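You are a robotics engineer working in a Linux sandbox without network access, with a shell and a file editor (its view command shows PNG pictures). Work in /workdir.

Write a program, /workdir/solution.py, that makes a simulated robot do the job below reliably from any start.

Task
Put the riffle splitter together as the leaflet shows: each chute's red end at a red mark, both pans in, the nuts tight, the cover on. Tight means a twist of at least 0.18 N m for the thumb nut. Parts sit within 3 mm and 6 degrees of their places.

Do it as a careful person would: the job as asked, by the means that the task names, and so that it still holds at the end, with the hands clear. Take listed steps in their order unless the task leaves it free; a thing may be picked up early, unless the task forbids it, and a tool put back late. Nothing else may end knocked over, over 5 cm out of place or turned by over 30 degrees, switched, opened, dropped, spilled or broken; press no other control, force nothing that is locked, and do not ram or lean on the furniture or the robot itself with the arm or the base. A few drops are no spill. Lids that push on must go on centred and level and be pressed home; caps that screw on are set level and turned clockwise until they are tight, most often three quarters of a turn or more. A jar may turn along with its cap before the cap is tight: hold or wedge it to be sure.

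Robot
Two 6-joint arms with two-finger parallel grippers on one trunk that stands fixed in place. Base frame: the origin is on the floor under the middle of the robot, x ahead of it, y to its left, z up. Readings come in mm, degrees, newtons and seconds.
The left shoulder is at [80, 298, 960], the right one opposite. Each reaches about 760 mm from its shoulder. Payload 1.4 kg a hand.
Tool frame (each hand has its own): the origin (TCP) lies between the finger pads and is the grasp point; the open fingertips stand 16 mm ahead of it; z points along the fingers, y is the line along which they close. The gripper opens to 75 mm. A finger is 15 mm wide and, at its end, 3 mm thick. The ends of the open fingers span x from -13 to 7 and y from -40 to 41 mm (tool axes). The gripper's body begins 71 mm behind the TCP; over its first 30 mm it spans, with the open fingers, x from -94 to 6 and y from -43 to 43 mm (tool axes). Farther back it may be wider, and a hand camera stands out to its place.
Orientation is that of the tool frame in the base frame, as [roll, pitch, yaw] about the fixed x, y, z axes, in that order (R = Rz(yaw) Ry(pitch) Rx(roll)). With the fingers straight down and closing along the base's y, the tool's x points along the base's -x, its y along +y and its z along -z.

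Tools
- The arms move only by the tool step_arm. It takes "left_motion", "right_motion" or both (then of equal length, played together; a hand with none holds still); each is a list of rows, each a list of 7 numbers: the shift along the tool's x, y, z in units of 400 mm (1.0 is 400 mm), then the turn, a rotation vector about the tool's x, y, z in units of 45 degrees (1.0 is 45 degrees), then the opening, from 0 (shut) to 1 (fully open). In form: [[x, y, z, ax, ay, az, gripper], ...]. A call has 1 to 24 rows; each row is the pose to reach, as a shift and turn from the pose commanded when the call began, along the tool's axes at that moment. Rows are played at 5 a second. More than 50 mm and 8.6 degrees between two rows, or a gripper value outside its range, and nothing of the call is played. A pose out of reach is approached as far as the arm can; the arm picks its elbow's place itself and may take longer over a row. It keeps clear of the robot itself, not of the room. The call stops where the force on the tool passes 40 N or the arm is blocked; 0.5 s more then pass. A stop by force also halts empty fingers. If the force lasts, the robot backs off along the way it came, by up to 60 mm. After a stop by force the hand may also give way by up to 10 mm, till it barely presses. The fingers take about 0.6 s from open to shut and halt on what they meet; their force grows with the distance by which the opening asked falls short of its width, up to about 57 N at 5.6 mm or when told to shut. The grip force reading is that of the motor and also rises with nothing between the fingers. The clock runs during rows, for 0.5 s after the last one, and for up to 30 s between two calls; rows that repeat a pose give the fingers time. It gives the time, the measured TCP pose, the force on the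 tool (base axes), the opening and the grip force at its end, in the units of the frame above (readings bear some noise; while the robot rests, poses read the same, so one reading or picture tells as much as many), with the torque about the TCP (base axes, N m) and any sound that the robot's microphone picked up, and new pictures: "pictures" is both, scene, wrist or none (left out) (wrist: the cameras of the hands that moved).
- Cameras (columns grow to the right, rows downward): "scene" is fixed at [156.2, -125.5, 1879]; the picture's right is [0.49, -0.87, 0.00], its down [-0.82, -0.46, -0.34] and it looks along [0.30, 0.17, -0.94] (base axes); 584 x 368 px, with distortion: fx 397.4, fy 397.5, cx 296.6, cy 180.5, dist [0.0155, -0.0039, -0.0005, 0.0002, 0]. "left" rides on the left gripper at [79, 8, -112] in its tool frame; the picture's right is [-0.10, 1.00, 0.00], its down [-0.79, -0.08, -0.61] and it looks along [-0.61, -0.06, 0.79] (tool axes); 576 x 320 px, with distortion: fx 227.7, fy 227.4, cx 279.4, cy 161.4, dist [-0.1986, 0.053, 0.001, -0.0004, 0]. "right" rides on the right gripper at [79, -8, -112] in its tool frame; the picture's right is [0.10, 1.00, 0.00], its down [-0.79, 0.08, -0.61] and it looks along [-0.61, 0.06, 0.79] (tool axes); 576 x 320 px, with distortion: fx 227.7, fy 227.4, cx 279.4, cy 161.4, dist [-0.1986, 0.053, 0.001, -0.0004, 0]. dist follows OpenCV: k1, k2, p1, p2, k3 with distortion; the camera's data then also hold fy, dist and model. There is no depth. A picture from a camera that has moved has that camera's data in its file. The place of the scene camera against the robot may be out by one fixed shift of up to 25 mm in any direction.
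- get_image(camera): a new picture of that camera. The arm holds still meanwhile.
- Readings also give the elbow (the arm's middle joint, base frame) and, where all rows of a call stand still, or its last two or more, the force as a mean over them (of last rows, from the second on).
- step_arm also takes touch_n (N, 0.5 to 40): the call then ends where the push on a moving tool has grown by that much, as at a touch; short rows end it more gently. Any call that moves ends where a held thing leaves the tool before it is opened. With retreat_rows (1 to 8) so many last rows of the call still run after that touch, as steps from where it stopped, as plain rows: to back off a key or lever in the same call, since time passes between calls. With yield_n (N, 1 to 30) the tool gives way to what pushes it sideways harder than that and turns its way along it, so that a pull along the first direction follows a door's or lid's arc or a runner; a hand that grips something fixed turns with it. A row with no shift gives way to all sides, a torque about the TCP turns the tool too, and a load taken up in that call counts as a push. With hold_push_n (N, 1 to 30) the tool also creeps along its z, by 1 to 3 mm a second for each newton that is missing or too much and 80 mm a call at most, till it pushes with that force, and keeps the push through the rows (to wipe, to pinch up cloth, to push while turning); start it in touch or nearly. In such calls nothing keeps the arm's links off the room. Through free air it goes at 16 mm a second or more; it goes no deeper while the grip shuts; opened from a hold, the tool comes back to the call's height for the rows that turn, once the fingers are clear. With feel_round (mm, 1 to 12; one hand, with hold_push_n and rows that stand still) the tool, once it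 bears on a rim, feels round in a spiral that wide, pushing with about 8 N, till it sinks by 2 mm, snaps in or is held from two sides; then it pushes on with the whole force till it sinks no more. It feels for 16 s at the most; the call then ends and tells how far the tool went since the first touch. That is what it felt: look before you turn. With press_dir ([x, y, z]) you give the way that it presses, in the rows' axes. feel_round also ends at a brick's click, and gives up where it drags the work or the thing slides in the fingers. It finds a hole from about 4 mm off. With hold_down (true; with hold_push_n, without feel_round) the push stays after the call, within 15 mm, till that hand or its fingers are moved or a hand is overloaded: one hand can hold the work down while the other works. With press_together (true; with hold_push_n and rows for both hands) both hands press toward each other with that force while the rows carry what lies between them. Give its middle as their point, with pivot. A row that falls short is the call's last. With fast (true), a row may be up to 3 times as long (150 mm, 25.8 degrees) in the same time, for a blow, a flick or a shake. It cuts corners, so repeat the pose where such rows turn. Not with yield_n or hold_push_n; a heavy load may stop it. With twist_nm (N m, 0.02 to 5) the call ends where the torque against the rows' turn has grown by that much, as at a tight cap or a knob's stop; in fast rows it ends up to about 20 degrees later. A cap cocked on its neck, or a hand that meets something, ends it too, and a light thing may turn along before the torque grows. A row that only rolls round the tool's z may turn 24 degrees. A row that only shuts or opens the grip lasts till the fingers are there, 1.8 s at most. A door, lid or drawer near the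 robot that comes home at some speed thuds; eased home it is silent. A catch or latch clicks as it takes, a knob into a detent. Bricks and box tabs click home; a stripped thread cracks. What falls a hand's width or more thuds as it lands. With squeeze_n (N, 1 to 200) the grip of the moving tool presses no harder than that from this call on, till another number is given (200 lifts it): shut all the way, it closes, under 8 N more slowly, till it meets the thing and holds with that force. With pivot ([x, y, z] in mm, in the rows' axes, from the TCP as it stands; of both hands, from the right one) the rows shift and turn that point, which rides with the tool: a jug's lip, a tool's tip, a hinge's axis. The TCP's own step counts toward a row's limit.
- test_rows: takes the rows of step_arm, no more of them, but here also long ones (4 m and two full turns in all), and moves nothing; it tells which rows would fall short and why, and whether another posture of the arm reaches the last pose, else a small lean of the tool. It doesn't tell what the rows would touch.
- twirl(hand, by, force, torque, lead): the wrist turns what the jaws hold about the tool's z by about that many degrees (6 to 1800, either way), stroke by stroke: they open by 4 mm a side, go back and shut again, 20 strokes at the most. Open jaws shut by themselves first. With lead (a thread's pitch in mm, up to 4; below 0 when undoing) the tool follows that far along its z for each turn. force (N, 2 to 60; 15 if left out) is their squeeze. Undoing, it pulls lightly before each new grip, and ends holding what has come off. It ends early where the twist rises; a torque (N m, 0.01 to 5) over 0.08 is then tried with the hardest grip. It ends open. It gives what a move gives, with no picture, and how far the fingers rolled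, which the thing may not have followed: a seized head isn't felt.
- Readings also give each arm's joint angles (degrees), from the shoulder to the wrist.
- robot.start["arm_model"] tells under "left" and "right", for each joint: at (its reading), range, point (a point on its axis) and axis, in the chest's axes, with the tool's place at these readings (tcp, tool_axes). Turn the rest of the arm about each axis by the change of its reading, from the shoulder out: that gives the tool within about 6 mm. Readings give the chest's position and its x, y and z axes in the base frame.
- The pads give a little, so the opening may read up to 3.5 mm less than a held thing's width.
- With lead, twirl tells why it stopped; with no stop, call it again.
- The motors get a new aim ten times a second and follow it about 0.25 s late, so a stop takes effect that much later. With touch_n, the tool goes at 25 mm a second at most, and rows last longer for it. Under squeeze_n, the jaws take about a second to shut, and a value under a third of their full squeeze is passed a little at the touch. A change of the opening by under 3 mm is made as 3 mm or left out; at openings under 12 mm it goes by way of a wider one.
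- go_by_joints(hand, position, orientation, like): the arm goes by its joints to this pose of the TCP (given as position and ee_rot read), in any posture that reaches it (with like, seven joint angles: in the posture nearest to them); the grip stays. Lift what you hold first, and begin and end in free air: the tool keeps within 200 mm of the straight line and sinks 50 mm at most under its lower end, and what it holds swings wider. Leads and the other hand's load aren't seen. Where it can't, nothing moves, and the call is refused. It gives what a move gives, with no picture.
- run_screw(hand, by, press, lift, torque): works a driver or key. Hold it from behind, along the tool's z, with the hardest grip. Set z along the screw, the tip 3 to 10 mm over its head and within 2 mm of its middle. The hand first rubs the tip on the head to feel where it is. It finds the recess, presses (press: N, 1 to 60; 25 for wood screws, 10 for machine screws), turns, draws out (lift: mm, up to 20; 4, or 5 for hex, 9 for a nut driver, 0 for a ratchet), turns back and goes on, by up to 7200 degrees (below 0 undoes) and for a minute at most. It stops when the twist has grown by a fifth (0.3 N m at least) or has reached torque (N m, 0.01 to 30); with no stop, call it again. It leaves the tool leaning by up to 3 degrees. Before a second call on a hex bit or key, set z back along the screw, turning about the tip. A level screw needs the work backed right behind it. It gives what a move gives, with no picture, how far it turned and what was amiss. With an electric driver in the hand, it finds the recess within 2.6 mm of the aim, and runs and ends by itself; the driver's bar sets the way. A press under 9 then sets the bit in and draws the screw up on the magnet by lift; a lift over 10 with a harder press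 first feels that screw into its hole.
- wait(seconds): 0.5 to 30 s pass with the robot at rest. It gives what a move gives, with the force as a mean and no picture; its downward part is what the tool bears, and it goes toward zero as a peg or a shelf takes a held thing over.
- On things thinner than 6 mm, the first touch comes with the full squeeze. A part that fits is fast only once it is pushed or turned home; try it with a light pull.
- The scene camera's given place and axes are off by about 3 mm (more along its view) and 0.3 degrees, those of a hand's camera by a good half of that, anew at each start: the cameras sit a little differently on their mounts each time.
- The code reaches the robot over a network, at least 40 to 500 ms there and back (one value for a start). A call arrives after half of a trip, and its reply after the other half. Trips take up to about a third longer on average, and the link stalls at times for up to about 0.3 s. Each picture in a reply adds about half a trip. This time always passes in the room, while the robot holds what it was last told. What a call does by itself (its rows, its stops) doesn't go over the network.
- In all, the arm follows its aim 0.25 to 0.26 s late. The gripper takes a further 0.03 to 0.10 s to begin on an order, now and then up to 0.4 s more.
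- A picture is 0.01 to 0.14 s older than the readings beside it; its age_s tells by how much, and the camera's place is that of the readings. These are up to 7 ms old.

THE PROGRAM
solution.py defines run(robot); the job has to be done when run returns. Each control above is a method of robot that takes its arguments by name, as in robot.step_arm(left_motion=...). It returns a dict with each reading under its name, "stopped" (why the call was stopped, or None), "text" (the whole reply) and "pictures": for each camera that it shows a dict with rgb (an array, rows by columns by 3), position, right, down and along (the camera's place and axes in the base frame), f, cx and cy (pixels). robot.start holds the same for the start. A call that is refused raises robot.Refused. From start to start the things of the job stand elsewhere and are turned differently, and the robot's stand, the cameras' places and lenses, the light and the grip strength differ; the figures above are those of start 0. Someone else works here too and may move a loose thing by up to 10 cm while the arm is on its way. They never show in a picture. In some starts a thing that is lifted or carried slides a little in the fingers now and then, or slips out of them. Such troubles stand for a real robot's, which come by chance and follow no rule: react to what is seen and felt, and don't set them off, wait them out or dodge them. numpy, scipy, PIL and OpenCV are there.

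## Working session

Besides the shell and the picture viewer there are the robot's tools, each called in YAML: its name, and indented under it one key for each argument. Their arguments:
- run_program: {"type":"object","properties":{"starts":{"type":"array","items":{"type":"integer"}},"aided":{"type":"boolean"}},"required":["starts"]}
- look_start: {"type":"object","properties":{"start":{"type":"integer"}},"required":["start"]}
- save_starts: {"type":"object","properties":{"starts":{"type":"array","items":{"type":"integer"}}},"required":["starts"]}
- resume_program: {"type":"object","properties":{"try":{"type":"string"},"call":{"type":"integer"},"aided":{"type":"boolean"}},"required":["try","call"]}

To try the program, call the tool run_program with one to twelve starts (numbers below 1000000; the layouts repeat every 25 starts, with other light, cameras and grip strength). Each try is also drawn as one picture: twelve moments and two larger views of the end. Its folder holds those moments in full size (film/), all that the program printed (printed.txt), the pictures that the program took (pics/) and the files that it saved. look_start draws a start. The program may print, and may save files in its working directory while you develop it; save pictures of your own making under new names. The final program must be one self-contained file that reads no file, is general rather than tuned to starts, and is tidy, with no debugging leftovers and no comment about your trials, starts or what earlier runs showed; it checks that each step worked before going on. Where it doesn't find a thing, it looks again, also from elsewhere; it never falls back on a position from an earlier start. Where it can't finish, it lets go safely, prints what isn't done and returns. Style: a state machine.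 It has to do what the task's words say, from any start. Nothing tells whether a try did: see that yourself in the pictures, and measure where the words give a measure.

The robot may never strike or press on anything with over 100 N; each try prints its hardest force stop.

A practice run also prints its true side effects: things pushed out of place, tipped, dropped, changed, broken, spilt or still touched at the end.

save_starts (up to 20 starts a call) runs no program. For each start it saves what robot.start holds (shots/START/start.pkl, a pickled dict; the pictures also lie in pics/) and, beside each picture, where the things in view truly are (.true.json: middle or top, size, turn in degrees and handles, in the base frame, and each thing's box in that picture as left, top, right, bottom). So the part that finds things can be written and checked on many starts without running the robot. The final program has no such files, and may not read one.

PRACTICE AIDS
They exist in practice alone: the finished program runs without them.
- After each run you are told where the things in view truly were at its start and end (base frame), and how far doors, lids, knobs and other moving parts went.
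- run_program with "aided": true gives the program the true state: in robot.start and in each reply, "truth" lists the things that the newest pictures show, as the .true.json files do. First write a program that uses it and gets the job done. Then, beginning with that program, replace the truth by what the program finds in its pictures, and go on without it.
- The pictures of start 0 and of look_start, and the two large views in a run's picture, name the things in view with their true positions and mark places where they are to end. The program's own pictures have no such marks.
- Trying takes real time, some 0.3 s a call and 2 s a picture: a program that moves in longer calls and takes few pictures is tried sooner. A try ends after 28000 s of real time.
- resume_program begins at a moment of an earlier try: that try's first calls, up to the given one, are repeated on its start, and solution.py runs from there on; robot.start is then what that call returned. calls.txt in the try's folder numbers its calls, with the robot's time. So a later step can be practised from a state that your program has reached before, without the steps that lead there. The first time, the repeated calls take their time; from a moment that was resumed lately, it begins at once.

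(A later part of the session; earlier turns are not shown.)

```bash
cd /workdir; cat src/i_plan.py src/g_grips.py
```

```text
# ---------------------------------------------------------------- choosing the next move
# A seat is a place on the frame; poses are the ways in which a part may lie in it. A move takes a part
# with one arm and grip to a goal: one of a seat's poses, or (with no seat) a place on the bench from
# which it can be taken anew. A pan may be set down short of its seat by along, and is then pushed home.


class Seat:
    def __init__(self, name, kind, poses):
        self.name, self.kind, self.poses = name, kind, poses


Move = namedtuple('Move', 'cost part arm grip seat goal along')
Push = namedtuple('Push', 'cost arm tip place tools')    # the fingertips' leading edge, its goal on the frame, the tool's way
HOVER = 36.0
PAN_BACK, PAN_SHORT = 10.0, 78.0
PUSH_OPENING = 6.0
RELEASE = 14.0        # by which the fingers open to let go of a fitted part


def leaflet_steps(far_first):
    """The seats in the leaflet's order; those of one step may be filled in any order."""
    chutes = [[Seat('chute %d' % (i + 1), 'chute', [flat(0, SLOT_PITCH * (4.5 - i), SLOT_FLOOR, 180 * (i % 2))])
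               for i in range(first, 10, 2)] for first in ((0, 1) if far_first else (1, 0))]
    pans = [Seat(name, 'pan', [flat(k * BAY_X, 0, PLATE_TOP, yaw) for yaw in (0, 180)]) for name, k in (('far pan', 1), ('near pan', -1))]
    nuts = [Seat(name, 'nut', [flat(0, k * STUD_Y, NUT_LOOSE, yaw) for yaw in range(0, 360, 15)])
            for name, k in (('left nut', 1), ('right nut', -1))]
    hopper, cover = (Seat(kind, kind, [flat(0, 0, z, yaw) for yaw in (0, 180)]) for kind, z in (('hopper', SHELF_TOP), ('cover', COVER_SEAT)))
    return [pans[:1], pans[1:], *chutes, [hopper], nuts[:1], nuts[1:], [cover]]


def grip_end(goal, grip):
    """1 if the hand is at the left end of a part that lies at goal on the frame, else -1."""
    return 1 if (goal @ grip.pose)[1, 3] > goal[1, 3] else -1


def pan_slope(along):
    """The slope of a pan with its front in the bay and its bottom on the bay's end rim."""
    return np.degrees((RIM_TOP - PLATE_TOP) / (PAN_END + 89 - along)) if along > 2 else 0.0


def pan_pose(goal, end, x=0.0, rear=0.0, y=0.0, z=0.0, slope=0.0, roll=0.0):
    """A pan off goal: its front x outward, y back and z up; its rear end outward by rear and up by slope; its inner side down by roll."""
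    side, front = np.sign(goal[0, 3]), goal[:3, 3] - end * PAN_END * EY
    yaw = np.degrees(side * end * (x - rear) / (2 * PAN_END))
    return shift(*front) @ shift(side * x, end * y, z) @ rz(yaw) @ rx(end * slope) @ ry(-side * roll) @ shift(*-front) @ goal


def way_in(kind, goal, end, along):
    """Poses on the frame that a part passes on its way to goal; it is let go in the last one."""
    if kind == 'chute':
        return [shift(3, goal[1, 3], 126) @ ry(-10) @ shift(0, -goal[1, 3], -SLOT_FLOOR + 5) @ goal, shift(z=14) @ goal]
    if kind == 'pan':
        back = max(along, PAN_BACK)
        return [pan_pose(goal, end, *station) for station in
                ((10, 10, back, 30, 8), (2, 3, back, 0, 8, 3), (0, 0, along, 0, pan_slope(along)))]
    return [shift(z=HOVER) @ goal, goal]


def strain(room, least):
    """The cost of leaving the joints this little room; infinite below least."""
    return np.where(room < least, np.inf, np.clip(9 - room, 0, None) ** 2 / 18)


def from_above(tools):
    return (tools[..., 2, 2] < -0.55) & (np.abs(tools[..., 2, 1]) < 0.4)


class Planner:
    """Finds the cheapest move that brings a loose part to, or nearer to, one of some seats."""

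    def __init__(self, arms, frame, bench, failures, lenient=False):
        self.arms, self.frame, self.bench, self.failures = arms, frame, bench, failures
        self.belief, self.known = frame.belief, {}
        self.grips = {kind: grips + [arm.grip._replace(pose=inv(arm.load().pose)) for arm in arms if arm.load() and arm.load().kind == kind]
                      for kind, grips in GRIPS.items()}
        self.movable = [part for part in self.belief.parts if lenient and part.holder is None and part is not frame]

    def squeeze(self, arm, tool, opening, part, fingers=True):
        """The cost of how near the hand comes to things other than part; infinite if too near to one that has to stay."""
        key = (arm, (tool * 100).round().astype(int).tobytes(), opening, part)
            pieces = hand_pieces(arm.sign, tool, opening)
            fixed = [(other.shape, other.where()) for other in self.belief.parts if other is not part and other not in self.movable]
            body = clearance(pieces[2:], self.belief.walls + fixed, 16)
            tips = clearance(pieces[:2], self.belief.walls + fixed, 7) if fingers and body > 4 else 7
            self.known[key] = (np.inf if body < 4 or tips < 1.5 else
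                               (16 - body) ** 2 / 50 + (7 - tips) ** 2 / 15 + 3 * len(self.in_the_way(pieces, part)))

    def in_the_way(self, pieces, part):
        return [other for other in self.movable if other is not part and clearance(pieces, [(other.shape, other.where())], 4) < 4]

    def reach_costs(self, arm, poses, grips):
        """Costs, as far as the joints go, of each grip on a part at each of these poses."""
        tools = poses[:, None] @ np.array([grip.pose for grip in grips])
        room = np.minimum(arm.room(tools), arm.room(shift(z=HOVER) @ tools) + 1)
        return strain(room * from_above(tools), 2) + [grip.cost for grip in grips]

    def room_cost(self, arm, part, pose, grip):
        return sum(self.squeeze(arm, shift(z=z) @ pose @ grip.pose, grip.opening, part) / share for z, share in ((0, 1), (HOVER, 3)))

    def takes(self, part):
        """Ways (cost, arm, index of the grip) in which the joints could take a part, cheapest first."""
        grips = GRIPS[part.kind]
        if part.holder in self.arms:
            return [(0.0, part.holder, len(grips))]
        costs = [(cost + self.failures[part, arm, id(grip)] + 0.3 * self.failures[part], arm, i) for arm in self.arms
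                 for i, (grip, cost) in enumerate(zip(grips, self.reach_costs(arm, part.where()[None], grips)[0])) if cost < np.inf]
        return sorted(costs, key=lambda way: way[0])

    def take_cost(self, arm, part, grip):
        return 0.0 if part.holder is arm else self.room_cost(arm, part, part.where(), grip)

    def fits(self, seats):
        """Moves without a part, by arm and index of the grip, in which the joints could fill these seats."""
        kind, found = seats[0].kind, defaultdict(list)
        for seat, along in product(seats, (0.0, PAN_SHORT) if kind == 'pan' else (0.0,)):
            for goal, arm, end in product(seat.poses, self.arms, (1, -1)):
                chosen = [(i, grip) for i, grip in enumerate(self.grips[kind]) if grip.fitting and grip_end(goal, grip) == end]
                if not chosen:
                    continue
                poses = self.frame.where() @ np.array(way_in(kind, goal, end, along))
                costs = strain(arm.room(poses[:, None] @ np.array([grip.pose for _, grip in chosen])).min(0), 3)
                for (i, grip), cost in zip(chosen, costs + along / 50 + 0.3 * self.failures[seat.name]):
                    if cost < np.inf:
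                        found[arm, i].append(Move(cost, None, arm, grip, seat, goal, along))
        return {key: sorted(moves, key=lambda move: move.cost) for key, moves in found.items()}

    def fit_cost(self, move, part):
        end = grip_end(move.goal, move.grip)
        cost = max(self.squeeze(move.arm, self.frame.where() @ pose @ move.grip.pose, move.grip.width + RELEASE, part, part.kind != 'chute')
                   for pose in way_in(part.kind, move.goal, end, move.along)[1:])
        if move.along and cost < np.inf:
            push = self.pushes(part, move.goal, end, move.along)
            cost += push.cost / 4 if push else np.inf
        return cost

    def pushes(self, pan, goal, end, along):
        """The best way to push a pan home, by the outside of its rear wall or the inside of its front wall, or None."""
        key = (pan, goal[0, 3], end, along)
            walls = ([(end * PAN_END, roll, 33) for roll in (30, 40, 50, 60)]
                     + [(end * (5 - PAN_END), roll, 38) for roll in (-10, 0, 10)])
            ways = []
            for arm, yaw, lean, (y, roll, z), x in product(self.arms, range(-30, 31, 10), range(0, 33, 8), walls, (0, 9)):
                tool = hold((0, 0, 0), end * yaw, lean, -end * roll)
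                tips = apply(tool, corners_of((-8, 6.5), (-6, 6), (FINGERTIP,)))
                lead = tips[end * tips[:, 1] < (end * tips[:, 1]).min() + 1].mean(0)
                place = shift(goal[0, 3] + x * np.sign(goal[0, 3]), y, z)
                poses = np.array([self.frame.where() @ place @ shift(*(end * back * EY - lead)) @ tool for back in (-6, 20, along + 12)])
                cost = strain(arm.room(poses).min(), 3) + abs(yaw) / 60 + x / 20
                ways += [Push(cost, arm, inv(tool) @ shift(*lead), place, poses)] * bool(cost < np.inf)
            ways = [way._replace(cost=way.cost + max(self.squeeze(way.arm, pose, PUSH_OPENING, pan) for pose in way.tools)) for way in ways]
            self.known[key] = min((way for way in ways if way.cost < np.inf), key=lambda way: way.cost, default=None)

    def direct(self, parts, fits):
        options = sorted(((cost + move.cost, part, move) for part in parts for cost, arm, i in self.takes(part)
                          for move in fits.get((arm, i), ())), key=lambda option: option[0])
        best = None
        for cost, part, move in options:
            if best and cost > best.cost:
                break
            cost += self.take_cost(move.arm, part, move.grip)
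            cost += self.fit_cost(move, part) if cost < np.inf else 0
            if cost < (best.cost if best else np.inf):
                best = move._replace(cost=cost, part=part)
        return best

    def spots(self, part, others, rest):
        """Poses on the bench, turned like rest but for the yaw, with free room round them; and their costs."""
        x, y = self.bench.half
        places = apply(self.bench.pose, corners_of(np.arange(30 - x, x, 28), np.arange(30 - y, y, 35), (0,)))
        near = np.min([shape.distance(apply(inv(pose), places + 4 * EZ)) for shape, pose in others], axis=0)
        places = places[near > part.shape.high[:2].min() + 16]
        yaws = (0,) if part.kind == 'nut' else range(0, 360, 20)
        poses = np.array([flat(*place, yaw) @ rest for place in places for yaw in yaws])
        corners = corners_of(*zip(part.shape.low, part.shape.high))
        edge = self.bench.inside(corners @ poses[:, :3, :3].transpose(0, 2, 1) + poses[:, None, :3, 3]).min(1)
        way = sum(np.linalg.norm(poses[:, :2, 3] - other.where()[:2, 3], axis=1) for other in (part, self.frame))
        keep = edge > 14
        return poses[keep], (way / 400 + np.clip(45 - edge, 0, None) / 20)[keep]

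    def staged(self, part, fits, keep_out=(), rest=SAME):
        """A move to a place on the bench from which one of fits can take the part; with no fits, from which it can be set upright."""
        grips = self.grips[part.kind]
        others = [*self.belief.walls, *keep_out] + [(other.shape, other.where()) for other in self.belief.parts if other is not part]
        firsts = [(cost + self.take_cost(arm, part, grips[i]), arm, i) for cost, arm, i in self.takes(part)]
        if fits:
            seconds = [(min((move.cost + self.fit_cost(move, part) for move in moves[:8]), default=np.inf), *key)
                       for key, moves in fits.items()]
        else:
            seconds = firsts if rest is SAME else [(0.0, arm, i) for arm in self.arms for i, grip in enumerate(grips)
                                                   if from_above(grip.pose) and from_above(rest @ grip.pose)]
        poses, costs = self.spots(part, others, rest)
        tables = []
        for ways in (firsts, seconds):
            ways = [way for way in ways if way[0] < np.inf]
            if not ways or not len(poses):
                return None
            tables.append((ways, np.hstack([cost + self.reach_costs(arm, poses, grips[i:i + 1]) for cost, arm, i in ways])))
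        costs = costs + sum(table.min(1) for _, table in tables)
        best = None
        for n in np.argsort(costs)[:400]:
            if costs[n] >= (best.cost - 0.5 if best else np.inf):
                break
            room = clearance([(part.shape, shift(z=26) @ poses[n])], [(s, shift(z=26) @ T) for s, T in others], 26)
            if room < 13:
                continue
            chosen = [min(((table[n, k] - table[n].min() + self.room_cost(ways[k][1], part, poses[n], grips[ways[k][2]]), k)
                           for k in np.argsort(table[n])[:8] if table[n, k] < np.inf)) for ways, table in tables]
            cost = costs[n] + (26 - room) / 10 + chosen[0][0] + chosen[1][0]
            if cost < (best.cost if best else np.inf):
                _, arm, i = tables[0][0][chosen[0][1]]
                best = Move(cost, part, arm, grips[i], None, poses[n], 0.0)
        return best

    def put_away(self, part):
        """A move that sets a held part down in a free place, or else where it was taken."""
        return self.staged(part, None) or Move(0.0, part, part.holder, self.grips[part.kind][-1], None, part.source, 0.0)

    def toward_upright(self, part):
        """A move that stands a toppled part up anywhere, or else lays it where that can be done."""
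        rest = max((rest.pose for rest in TOPPLED[part.kind]), key=lambda pose: pose[2, :3] @ part.where()[2, :3])
        return self.staged(part, None) or self.staged(part, None, rest=rest)

    def choose(self, seats, parts):
        fits = self.fits(seats)
        best = self.direct(parts, fits)
        if not fits or best and best.cost < 5:
            return best
        parts = sorted(parts, key=lambda part: min((way[0] for way in self.takes(part)), default=np.inf))
        move = next(filter(None, (self.staged(part, fits) for part in parts)), None)
        return move if move and not (best and best.cost < move.cost + 1.5) else best

    def clearing(self, seats, parts):
        """A move that takes a loose part out of the way of one that brings a part to these seats."""
        lenient = Planner(self.arms, self.frame, self.bench, self.failures, lenient=True)
        move = lenient.choose(seats, parts)
        if not move:
            return None
        poses, end = [move.part.where(), shift(z=HOVER) @ move.part.where()], grip_end(move.goal, move.grip)
        poses += list(self.frame.where() @ way_in(move.part.kind, move.goal, end, move.along)) if move.seat else [move.goal]
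        hand = [piece for pose in poses for piece in hand_pieces(move.arm.sign, pose @ move.grip.pose, move.grip.opening)]
        if move.along:
            push = lenient.pushes(move.part, move.goal, end, move.along)
            hand += [piece for tool in push.tools for piece in hand_pieces(push.arm.sign, tool, PUSH_OPENING)]
        return next(filter(None, (self.staged(part, None, hand) for part in lenient.in_the_way(hand, move.part))), None)

    def next_move(self, seats, spare):
        """The next move toward filling one of seats; an empty spare seat may serve to pass a part from arm to arm."""
        held = [arm.load() for arm in self.arms if arm.load()]
        if held:
            hopeful = held[0].kind == seats[0].kind and self.failures['since the take'] < 3
            return hopeful and self.choose(seats, held) or self.put_away(held[0])
        parts = [part for part in self.belief.parts if part.kind == seats[0].kind and part.seat in (None, *spare)]
        loose = [part for part in parts if not part.seat]
        toppled = (self.toward_upright(part) for part in loose if tilt_of(part.where()) > 45 and TOPPLED[part.kind])
        return (self.choose(seats, parts) or next(filter(None, toppled), None) or self.clearing(seats, parts)
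                or (self.choose(spare, loose) if spare and loose == parts else None))
# ---------------------------------------------------------------- ways to hold each part
# A grip is the tool's pose on the part, the width between the pads, the opening to come with, a cost, whether it will
# do for fitting the part or only for moving it about the bench, and by how much the fingers push it aside as they close.

Grip = namedtuple('Grip', 'pose width opening cost fitting aside', defaults=[0.0])
FINGERTIP = 16.0


def hold(tip, yaw, lean, roll=0.0):
    """Tool pose with the middle of the fingertips at tip; a lean points the fingers away from the camera."""
    return shift(*tip) @ rz(yaw) @ rx(roll) @ ry(-lean) @ DOWN @ shift(z=-FINGERTIP)


def both_ways(grips):
    return grips + [grip._replace(pose=rz(180) @ grip.pose) for grip in grips]


def chute_grips():
    leans = (-55, -45, -30, -15, 0, 10, 20, 30, 38, 45, 55)
    faces = [Grip(hold((x, 0, 36 + abs(lean) / 8), 0, lean), 14.5, opening, abs(lean - 10) / 30 + abs(x) / 15 + (opening < 30) / 2, True)
             for lean in leans for x in (0, -12) for opening in (34, 26)]
    ends = [Grip(hold((0, 0, 36 + abs(lean) / 8), 90, lean), 52, 68, 1 + abs(lean) / 30, False) for lean in leans]
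    on_end = [Grip(shift(z=25) @ ry(way) @ hold((0, 0, 10 + lean / 8), 0, lean), 14.5, 34, 1 + lean / 40, False)
              for way in (90, -90) for lean in (0, 15, 30, 42)]
    on_side = [Grip(shift(z=25) @ rx(90) @ hold((0, 0, lean / 8 - 4), yaw, lean), 51.5, 68, 1 + lean / 40, False)
               for yaw in range(0, 360, 90) for lean in (0, 15, 30, 42)]
    return both_ways(faces + ends + on_end + on_side)


def pan_grips():
    leans = (0, 8, 15, 22, 30, 38, 45, 52)
    ends = [Grip(hold((x, y, 24), 0, lean), 2, 22, lean / 60 + abs(x) / 30, True)
            for lean in leans for x in (-12, 0, 10, 16) for y in (86.4, -86.4)]
    sides = [Grip(hold((x, y, 24), 90, lean), 2, 22, 0.5 + lean / 60 + abs(y) / 100, False)
             for lean in leans for x in (29, -29) for y in (-60, -30, 0, 30, 60)]
    return both_ways(ends + sides)


def hopper_grips():
    return both_ways([Grip(hold((x, y, 24), 0, lean), 2, 22, abs(lean - 10) / 40 + abs(x) / 30, True)
                      for lean in (0, 10, 18, 26, 34) for x in (0, -12) for y in (93.1, -93.1)])


def round_hold(low, yaw, lean):
    """Tool pose on an upright knob, with the fingertips down to the height low."""
    return rz(yaw) @ hold((lean / 10, 0, low + lean / 8), 0, lean)


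def round_grips(low, width):
    return [Grip(round_hold(low, yaw, lean), width, width + 18, abs(lean - 10) / 40, True)
            for lean in (0, 10, 20, 28, 35, 41, 46, 50) for yaw in range(0, 360, 15)]


def nut_grips():
    """Besides the plain ones, grips that fetch a nut from the end of the reach or from beside something."""
    return round_grips(4, 26) + [
        Grip(hold((lean / 10, 0, 4 + lean / 8 + abs(roll) / 14), yaw, lean, roll) @ shift(y=aside), 26, 35 + 2 * abs(aside),
             1.5 + (roll / 8) ** 2 + abs(aside) / 10, False, aside)
        for lean in (30, 38, 43, 47, 50) for yaw in range(-24, 25, 6) for roll in (-14, -7, 0, 7, 14) for aside in (-7, 0, 7)]


GRIPS = dict(chute=chute_grips(), pan=pan_grips(), hopper=hopper_grips(), nut=nut_grips(), cover=round_grips(18, 25))
```

```bash
cd /workdir; cat src/k_hands.py src/l_nuts.py
```

```text
# ---------------------------------------------------------------- handling the parts

SLOP = dict(chute=(.3, 1.5, .3), pan=(2, 1.5, 1), hopper=(3, 1.5, 1), nut=(.5, 3, .5), cover=(1, 2, 1.5))   # degrees in the fingers
SWEEPS = ((3.5, 6), (4.5, 8), (3, 5), (5, 9), (4, 7), (6, 9))           # how far to rub, slowly one way and fast the other
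PAN_SWINGS = ((5, 9), (8, 13), (3, 11), (10, 15))                     # how far outward a pan starts, and how far inward it is led
UNLIMITED = 200                                                       # the squeeze that stands for the full one


class Hands(Eyes):
    """Takes parts, sets them down and fits them, watching each through the hand's camera."""

    def confirm(self, arm, part):
        """Makes sure that a part is still where it was seen."""
        part.unsettle(RESTING * 9)
        view = self.look(arm)
        self.refit(part, view, arm, spread(6, 6, .1, .1, .1, 8), DOUBTFUL[part.kind] + 0.05)
        self.review(arm, view)
        strict = part.shown > 60 and not part.holder and self.losses[part.kind] < 3
        if part in self.belief.parts and part.shown > 16 and part.match < DOUBTFUL[part.kind] / (1 if strict else 2):
            self.lose(part, arm)
        if part not in self.belief.parts:
            raise Trouble('the %s is not where it was' % part.kind)
        if part.shape is SHAPES['toppled']:
            self.tell_top(arm, part, view)

    def tell_top(self, arm, chute, view):
        """Tells whether a chute that stands shows its open top or its red end."""
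        upright = min(chute.pose, chute.pose @ FLIP, key=tilt_of)
        opened = openness(self.belief, view, arm.camera()[0], upright) if tilt_of(upright) < 20 else None
        note('  openness', opened)  # DEV
        if opened is not None:
            chute.shape = SHAPES['chute' if opened > 1 else 'toppled']
            chute.put(None, upright if opened > 1 else upright @ FLIP, 0)
            chute.unsettle(TUMBLED / 9)

    def look_at_load(self, arm, watcher=None, slide=1.0):
        """Looks at a held part, which may have slid between the pads."""
        load = arm.load()
        if not arm.gripping():
            raise Trouble('the %s has slipped' % load.kind)
        load.unsettle(spread(slide, .05, slide, *np.multiply(SLOP[load.kind], (1, min(1, 2 * slide), min(1, 2 * slide)))))
        view = self.look(watcher or arm)
        if not watcher:
            self.refit(load, view, arm, spread(4, .05, 4, .5, 7, .5), max(0.5, DOUBTFUL[load.kind]))
        note('  held', gap(SAME, arm.grip.pose @ load.pose).round(1), load.shown, load.match)  # DEV
        truth(self, load)  # DEV

    def take(self, part, arm, grip):
        guide, seen = Guide(arm, arm, SAME, part, (2, 1.2, 1.5, 1.5, 2.5, 1.5)), part.where()

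        def above(height):
            return inv(part.where()) @ shift(z=height) @ part.where() @ grip.pose

        self.use(arm)
        arm.travel(guide.tool(above(HOVER)), grip.opening, look=True)
        self.confirm(arm, part)
        if np.abs(gap(seen, part.where())).max() > 14:
            raise Trouble('the %s has been moved' % part.kind)
        guide.settle(above(HOVER), (14, 14, 18, 9, 9, 9), 2)
        guide.steer(above(20))
        guide.settle(above(20), (5, 3, 5, 4, 5, 4), 2)
        guide.steer(grip.pose, look=True)
        self.look(arm)
        guide.settle(grip.pose, (2.5, 2.5, 2.5, 2.5, 4, 2.5), 3)
        miss = guide.miss(grip.pose)
        arm.grip = grip
        arm.fingers(0, squeeze_n=UNLIMITED)
        note('  take', miss.round(1), 'width', arm.width, part.shown, part.match)  # DEV
        if not arm.gripping():
            arm.fingers(grip.opening)
            part.unsettle(spread(8, 8, 0, 0, 0, 10))
            raise Trouble('the fingers missed the %s' % part.kind)
        tool = grip.pose @ shift(y=-grip.aside) @ nudge(SAME, -miss * (1, 0, 1, 0, 1, 0))
        part.source, part.seat = part.where(), None
        part.put(arm, arm.where() @ inv(tool), about(tool, spread(1.2, .15, 1.2, *SLOP[part.kind])))
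        arm.rise(HOVER, look=True)
        self.look_at_load(arm, slide=0.5)

    def let_go(self, arm, opening, holder, pose, doubt):
        """Opens the fingers and lifts them off; the part is expected at pose on its new holder."""
        part = arm.load()
        arm.fingers(opening)
        part.put(holder, holder.where() @ pose if holder else pose, doubt)
        if holder:
            self.unchecked.append(part)
        arm.rise(HOVER, look=True)

    def set_down(self, move):
        arm, place = move.arm, shift(*move.goal[:3, 3])
        guide = Guide(arm, move.part, inv(move.goal) @ place, Part(self.belief, None, place, None), (2, 2, 1, 1, 1, 2))
        arm.travel(guide.tool(shift(z=HOVER)), look=True)
        self.look_at_load(arm, slide=2)
        guide.steer(shift(z=9))
        guide.settle(shift(z=6), (4, 4, 4, 2.5, 2.5, 4), 2)
        guide.steer(shift(z=-2.5), free=False)
        note('  down', guide.miss(SAME).round(1))  # DEV
        rest = place @ flat(*guide.where()[:2, 3], 0, yaw_of(guide.where())) @ inv(guide.point)
        self.let_go(arm, move.grip.opening, None, rest, about(guide.point, ON_BENCH))
        self.confirm(arm, move.part)

    def guide_load(self, move, point, tolerance):
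        """A guide for that point of the load which is to end at point on the frame."""
        return Guide(move.arm, move.part, inv(move.goal) @ shift(*point), self.frame, tolerance)

    def bring(self, guide, goal):
        """Carries the load to goal over the frame, and looks at both."""
        guide.arm.travel(guide.tool(goal), look=True)
        self.look_at_load(guide.arm, slide=2)
        if self.frame.match < 0.25 < self.frame.shown / 160:
            self.belief.loosen(self.frame.index, spread(15, 15, 0, 0, 0, 4))
            guide.arm.fixed = False
            raise Trouble('the frame is not where it was')

    def fit_chute(self, move):
        """Dips the chute's near corner into the slot, then levels it, and lets it drop the last bit."""
        slot = move.goal[1, 3]
        guide = self.guide_load(move, (-CHUTE_END, slot, SLOT_FLOOR), (1.3, .4, 1.8, 1, 2, .7))
        gate = -1.5 * np.sign(slot) * (abs(slot) > 4 * SLOT_PITCH)          # a tower stands close by each end slot

        def at(x, y, z, pitch=10):
            return shift(x - CHUTE_END, slot + y, z) @ ry(-pitch)

        self.bring(guide, at(3, gate, 128))
        for _, sweep in SWEEPS:
            if guide.height() > SHELF_TOP - 6:
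                guide.settle(at(3, gate, 120), (5, 1.4 if gate else 2.4, 10, 3, 4, 2.5), 4)
                guide.steer(at(3, gate, 99), free=False)
                guide.rub(lambda x, y: at(3, gate + y, SHELF_TOP - 3), (0, sweep), SHELF_TOP - 6, 1)
            if guide.height() < SHELF_TOP - 6:
                guide.settle(at(3, 0, 97), (2.2, .7, 3.5, 1.5, 3, 1), 3)
                guide.steer(at(3, 0, 83), free=False)
                guide.rub(lambda x, y: at(3 + x, y, RAIL_TOP - 3), (3, sweep), RAIL_TOP - 4, 1)
                note('  dip', guide.miss(at(3, 0, 82)).round(1))  # DEV
            if guide.height() < RAIL_TOP - 3:
                guide.steer(at(-3, 0, 82, 8), free=False)
                guide.steer(at(-2, 0, 76, 0), free=False)
                note('  level', guide.miss(at(-2, 0, 76, 0)).round(1))  # DEV
                if apply(guide.where(), 2 * CHUTE_END * EX)[2] < RAIL_TOP - 5.5:
                    return self.let_go(move.arm, move.grip.width + 9, self.frame, move.goal, spread(1, 1, 3, 2, 2, 1))
            move.arm.glide(guide.tool(at(3, gate, max(guide.height() + 9, 102))), look=True)
            self.look_at_load(move.arm)
        raise Trouble('the chute does not go into its slot')

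    def fit_pan(self, move):
        """Rests the pan's front on the bay's outer rim and slides it in against the inner one; then the same with its held end."""
        arm, end, back = move.arm, grip_end(move.goal, move.grip), max(move.along, PAN_BACK)
        guide = self.guide_load(move, move.goal[:3, 3] - end * PAN_END * EY, (1, 1, 1.5, .8, 1.5, .6))

        def at(*station):
            return pan_pose(move.goal, end, *station) @ guide.point

        def highest(y):
            return apply(guide.where(), corners_of((-29, 29), (end * y,), (0,)))[:, 2].max()

        self.bring(guide, at(10, 10, back, 30, 8))
        for out, far in PAN_SWINGS:
            guide.steer(at(out, 4, back + out / 2, 16, 8, 3), look=True)
            self.look_at_load(arm, slide=0.3)
            guide.settle(at(out, 4, back + out / 2, 14, 8, 3), (3, 4, 4, 2.5, 3, 1.5), 2)
            guide.slide([at(out, 4, back + out / 2, 0, 8, 3), at(-far, 3, back, -1, 8, 3), at(-far / 2, 2, back, -2, 8)], look=True)
            self.look_at_load(arm, slide=0.3)
            note('  front', guide.miss(at(0, 0, back, 0, 8)).round(1), round(highest(0) - PLATE_TOP, 1))  # DEV
            if highest(0) < RIM_TOP - 3:
                break
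        else:
            raise Trouble('the pan does not go into its bay')
        y, slope = move.along or -8, pan_slope(move.along)
        for out, far in PAN_SWINGS:
            guide.slide([at(-1, out / 2, y, -1, max(slope + 2, 5)), at(-1, out / 2, y, -1, slope - 0.5, 2), at(-3, -far, y, -1, slope - 0.7, 2),
                         at(-2, -3, y, -2, slope - 0.7), at(0, 0, move.along, -1, slope)], look=True)
            self.look_at_load(arm, slide=0.3)
            note('  rear', guide.miss(at(0, 0, move.along, 0, slope)).round(1), round(highest(0) - PLATE_TOP, 1), round(highest(2 * PAN_END) - PLATE_TOP, 1))  # DEV
            if move.along or highest(2 * PAN_END) < RIM_TOP - 3:
                break
        rest = pan_pose(move.goal, end, y=end * (guide.where() @ inv(guide.point))[1, 3] if move.along else 0, slope=slope)
        self.let_go(arm, move.grip.width + RELEASE, self.frame, rest, spread(1.5, 2.5, 2, 1.5, 2.5, 1))

    def push_pan(self, pan, goal, end, push):
        """Pushes a pan along its bay with the fingertips until it drops in."""
        arm = push.arm
        guide = Guide(arm, arm, push.tip, self.frame, (.8, .8, 1.5, 3, 3, 3))

        def at(back, up=0):
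            return push.place @ shift(0, end * back, up)

        self.use(arm)
        arm.travel(guide.tool(at(end * pan.pose[1, 3] + 12, HOVER)), PUSH_OPENING, look=True)
        self.look(arm)
        guide.steer(at(end * pan.pose[1, 3] + 12, 15))
        guide.settle(at(end * pan.pose[1, 3] + 8), (2, 5, 3, 5, 5, 5), 3)
        self.unchecked.append(pan)
        for along in (40, 10, 0, -1.5, -3, -5):
            if along < end * pan.pose[1, 3] - 1.5:
                arm.glide(guide.tool(at(along)), 3, free=False, look=True)
                reached = min(end * (guide.where()[1, 3] - push.place[1, 3]), end * pan.pose[1, 3])
                pose = pan_pose(goal, end, y=max(reached, -2), slope=pan_slope(reached))
                pan.put(self.frame, self.frame.where() @ pose, spread(2, 2.5, 1.5, 1, 1, 1.2))
                self.look(arm)
                note('  pushed', along, round(reached, 1), gap(goal, pan.pose).round(1), pan.shown, pan.match)  # DEV
                truth(self, pan)  # DEV
        arm.glide(guide.tool(at(14, 4)))
        arm.rise(HOVER, look=True)

    def thread(self, guide, at, sweep):
        """Lowers a hole of the load over a stud, along at(z, x, y); says whether it is on."""
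        guide.steer(at(STUD_TOP + 8), look=True)
        self.look_at_load(guide.arm, slide=0.3)
        guide.settle(at(STUD_TOP + 4), 2 * guide.tolerance, 4)
        guide.steer(at(STUD_TOP - 6), free=False)
        guide.rub(lambda x, y: at(STUD_TOP - 2, x, y), sweep, STUD_TOP - 6)
        guide.steer(at(STUD_TOP - 11), free=False, look=True)
        self.look_at_load(guide.arm, slide=0.3)
        note('  on stud', guide.miss(at(STUD_TOP)).round(1))  # DEV
        return self.on_stud(guide)

    @staticmethod
    def on_stud(guide):
        x, y, z = guide.where()[:3, 3]
        return z < STUD_TOP - 4.3 and np.hypot(x, abs(y) - STUD_Y) < 6

    def fit_hopper(self, move):
        """Threads the near ear onto its stud, then swings the far ear onto the other while the free hand watches."""
        arm, end = move.arm, grip_end(move.goal, move.grip)
        watcher = next(other for other in self.arms if other is not arm)
        near, far = (self.guide_load(move, (0, k * STUD_Y, SHELF_TOP), tolerance)
                     for k, tolerance in ((end, (.45, .45, 1.5, .6, .8, .6)), (-end, (.6, 1.5, 1.5, .6, .8, .3))))

        def at(z, x=0, y=0, slope=4.5, yaw=0):
            return shift(x, end * STUD_Y + y, z) @ rz(yaw) @ rx(-end * slope)

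        def beyond(slope, x=0, y=0):
            return at(119, 0, y, slope, np.degrees(end * x / (2 * STUD_Y))) @ shift(y=-2 * end * STUD_Y)

        self.bring(near, at(150))
        self.look_at(watcher, apply(self.frame.where(), (0, -end * STUD_Y, STUD_TOP)), 40 * end, 24, 70)
        for slow, fast in 2 * SWEEPS:
            if not (self.on_stud(near) or self.thread(near, at, (slow, fast))):
                continue
            for _ in range(3):
                self.look_at_load(arm, watcher, 0.1)
                note('  far ear', far.miss(beyond(4)).round(1))  # DEV
                if np.all(np.abs(far.miss(beyond(4))[[0, 2, 4]]) < (2.5, 6, 2.5)):
                    break
                far.steer(beyond(4), free=False)
            far.steer(beyond(1), free=False)
            far.rub(lambda y, x: beyond(2, x, y), (slow, 1.6 * fast), STUD_TOP - 7)
            far.steer(beyond(0), free=False)
            self.look_at_load(arm, watcher, 0.1)
            note('  far in', far.miss(beyond(0)).round(1), near.height())  # DEV
            if self.on_stud(far) and self.on_stud(near):
                break
        else:
            raise Trouble('the hopper does not go onto the studs')
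        near.steer(at(SHELF_TOP - 2, slope=0), free=False)
        self.let_go(arm, move.grip.width + RELEASE, self.frame, move.goal, spread(1, 1, 3, 1, 2, .5))
        self.look(watcher)

    def fit_nut(self, move):
        """Lowers the nut over its stud until it rests on the thread."""
        guide = self.guide_load(move, move.goal[:3, 3], (.45, .45, 1.5, 1.2, 1.2, 4))

        def at(z, x=0, y=0):
            return shift(x, move.goal[1, 3] + y, z)

        self.bring(guide, at(160))
        if not any(self.thread(guide, at, sweep) for sweep in 2 * SWEEPS):
            raise Trouble('the nut does not go onto its stud')
        self.let_go(move.arm, move.grip.width + RELEASE, self.frame, move.goal, spread(1, 1, 3, 2, 2, .1))

    def fit_cover(self, move):
        """Dips one corner of the cover's plug into the hopper, slides it into the hopper's corner, and levels it."""
        arm, whole = move.arm, self.guide_load(move, move.goal[:3, 3], (.5, .5, 1.5, .5, .8, .4))
        self.bring(whole, shift(z=COVER_SEAT + HOVER))
        for (i, j), sweep in zip(2 * ((-1, -1), (-1, 1), (1, -1), (1, 1)), SWEEPS):
            corner = self.guide_load(move, (i * PLUG[0], j * PLUG[1], COVER_SEAT), (1.2, 1.2, 1.5, .6, 1, .4))

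            def at(out, z, slant):
                return shift(i * (PLUG[0] + out), j * (PLUG[1] + out), COVER_SEAT + z) @ ry(5 * i * slant) @ rx(-2.5 * j * slant)

            corner.steer(at(-5, 17, 1), look=True)
            self.look_at_load(arm, slide=0.3)
            corner.settle(at(-5, 13, 1), (2.5, 2.5, 3, 1.2, 2, .7), 3)
            corner.steer(at(-5, 1, 1), free=False)
            corner.steer(at(7, 1, 1), free=False)
            corner.steer(at(5, -3, 0), free=False)
            note('  corner', corner.miss(at(0, 0, 0)).round(1), whole.height())  # DEV
            whole.rub(lambda x, y: shift(x, y, COVER_SEAT), sweep, COVER_SEAT + 1)
            whole.steer(shift(z=COVER_SEAT - 4), free=False, look=True)
            self.look_at_load(arm, slide=0.3)
            note('  cover', whole.miss(shift(z=COVER_SEAT)).round(1))  # DEV
            if whole.height() < COVER_SEAT + 2.8 and lift(move.part.shape, whole.where()) < COVER_SEAT + 5.5:
                break
        self.let_go(arm, move.grip.width + RELEASE, self.frame, move.goal, spread(2, 2, 3, 1, 2, 1))


# ---------------------------------------------------------------- tightening a nut

NUT_OPENING = 38.0
LIGHT, FIRM, HARDEST = 18, 45, 60                       # squeezes in N; a light grip slips on a nut that is down
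TIGHT, TIGHT_ENOUGH = 0.3, 0.24                         # N m beyond the joints' friction; the task asks for 0.18
PITCH = 1.0


class Wrench:
    """Turns a nut down clockwise, stroke by stroke, and proves it tight."""

    def __init__(self, eyes, nut):
        self.eyes, self.nut, self.stud = eyes, nut, shift(y=np.sign(nut.pose[1, 3]) * STUD_Y)
        self.arm, self.lean, self.yaws = max((self.stroke(arm, lean) for arm in eyes.arms for lean in (10, 18, 25, 32, 40, 47)),
                                             key=lambda way: min(len(way[2]), 11) - way[1] / 100)
        if len(self.yaws) < 4:
            raise Trouble('there is no room to turn the nut')
        self.guide = Guide(self.arm, self.arm, SAME, eyes.frame, (1.5, 1.5, 1.5, 2, 2, 3))
        note('strokes', self.arm.side, self.lean, self.yaws[0], self.yaws[-1])  # DEV

    def hand(self, z, yaw, lean=None):
        return self.stud @ shift(z=z) @ round_hold(5, yaw, lean or self.lean)

    def stroke(self, arm, lean):
        """The longest run of turns that this arm can make round the nut at this lean."""
        obstacles, best, run = self.eyes.belief.walls + [(part.shape, part.where()) for part in self.eyes.belief.parts
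                                                         if part is not self.nut], [], []
        for yaw in range(130, -131, -10):
            pose = self.eyes.frame.where() @ self.hand(NUT_SEAT - 0.6, yaw, lean)
            free = (arm.room(pose) > 5 and arm.room(shift(z=HOVER) @ pose) > 3
                    and clearance(hand_pieces(arm.sign, pose, NUT_OPENING), obstacles, 4) > 3)
            run = run + [yaw] if free else []
            best = max(best, run, key=len)
        return arm, lean, best

    def height(self):
        """Looks how far down the nut is."""
        self.eyes.belief.loosen(self.nut.index, spread(.1, .1, .8, .1, .1, 0))
        self.eyes.look(self.arm)
        if self.nut.match < 0.2:
            raise Trouble('the nut is not on its stud')
        return self.nut.pose[2, 3]

    def twist(self, z, yaws, squeeze, look=False):
        """One stroke and the way back; gives the twist felt at its end, and whether the fingers kept their hold."""
        arm, options = self.arm, dict(fingers=0, squeeze_n=squeeze) if squeeze else {}
        self.guide.settle(self.hand(z, yaws[0]), (2.5, 2.5, 2.5, 3, 3, 6), 3)
        with suppress(Stopped):
            self.guide.trace([self.hand(z - 1.5, yaw) for yaw in yaws[1:]], free=False, **options)
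        moment, miss = arm.reply[arm.side + '_moment'][2], self.guide.miss(self.hand(z, yaws[-1]))
        held = not arm.reply['stopped'] and 23.5 < arm.width < 28 and abs(miss[0]) < 3.5
        note('  twist', squeeze, round(z, 1), moment, arm.width, miss.round(1))  # DEV
        turned = [yaw for yaw in yaws[:-1] if yaw > yaws[-1] + np.linalg.norm(miss[3:])]
        if arm.reply['stopped']:
            with suppress(Stopped):
                arm.fingers(NUT_OPENING)
        self.guide.trace([self.hand(z, yaw) for yaw in turned[::-1] or yaws[:1]], fingers=NUT_OPENING, look=look)
        return moment, held

    def prove(self, z):
        """Short firm strokes; says whether the nut bears their twist."""
        middle, best = self.yaws[len(self.yaws) // 2], 0.0
        short = np.linspace(middle + 10, middle - 10, 6)
        self.guide.trace([self.hand(z, yaw) for yaw in self.yaws if yaw > middle])
        idle = self.twist(z, short, 0)[0]
        for squeeze in (FIRM, HARDEST, HARDEST, HARDEST):
            moment, held = self.twist(z, short, squeeze)
            best = max(best, moment - idle)
            if best > TIGHT or held and moment - idle < 0.12:
                break
        if best < TIGHT_ENOUGH:
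            self.guide.trace([self.hand(z, yaw) for yaw in self.yaws[::-1] if yaw > middle])
        return best >= TIGHT_ENOUGH

    def tighten(self):
        arm, z, span = self.arm, self.nut.pose[2, 3], self.yaws[0] - self.yaws[-1]
        self.eyes.use(arm)
        arm.travel(self.guide.tool(self.hand(z + 25, self.yaws[0])), NUT_OPENING, look=True)
        z, moments, losses = self.height(), [], 0
        self.guide.settle(self.hand(z + 12, self.yaws[0]), (4, 4, 4, 4, 4, 8), 2)
        for count in range(int(10 * 360 / span)):
            look = count % 3 == 2 or z < NUT_SEAT + 1 or losses > 0
            moment, held = self.twist(z, self.yaws, LIGHT, look)
            moments.append(moment)
            z, losses = self.height() if look else z - PITCH * span / 360, 0 if held else losses + 1
            resisting = not held or moment > np.percentile(moments, 30) + 0.07
            if (z < NUT_SEAT + (2 if resisting else 0) or losses > 2) and self.prove(z):
                return arm.rise(HOVER, look=True)
            if losses > 4:
                break
        raise Trouble('the nut does not get tight')
```

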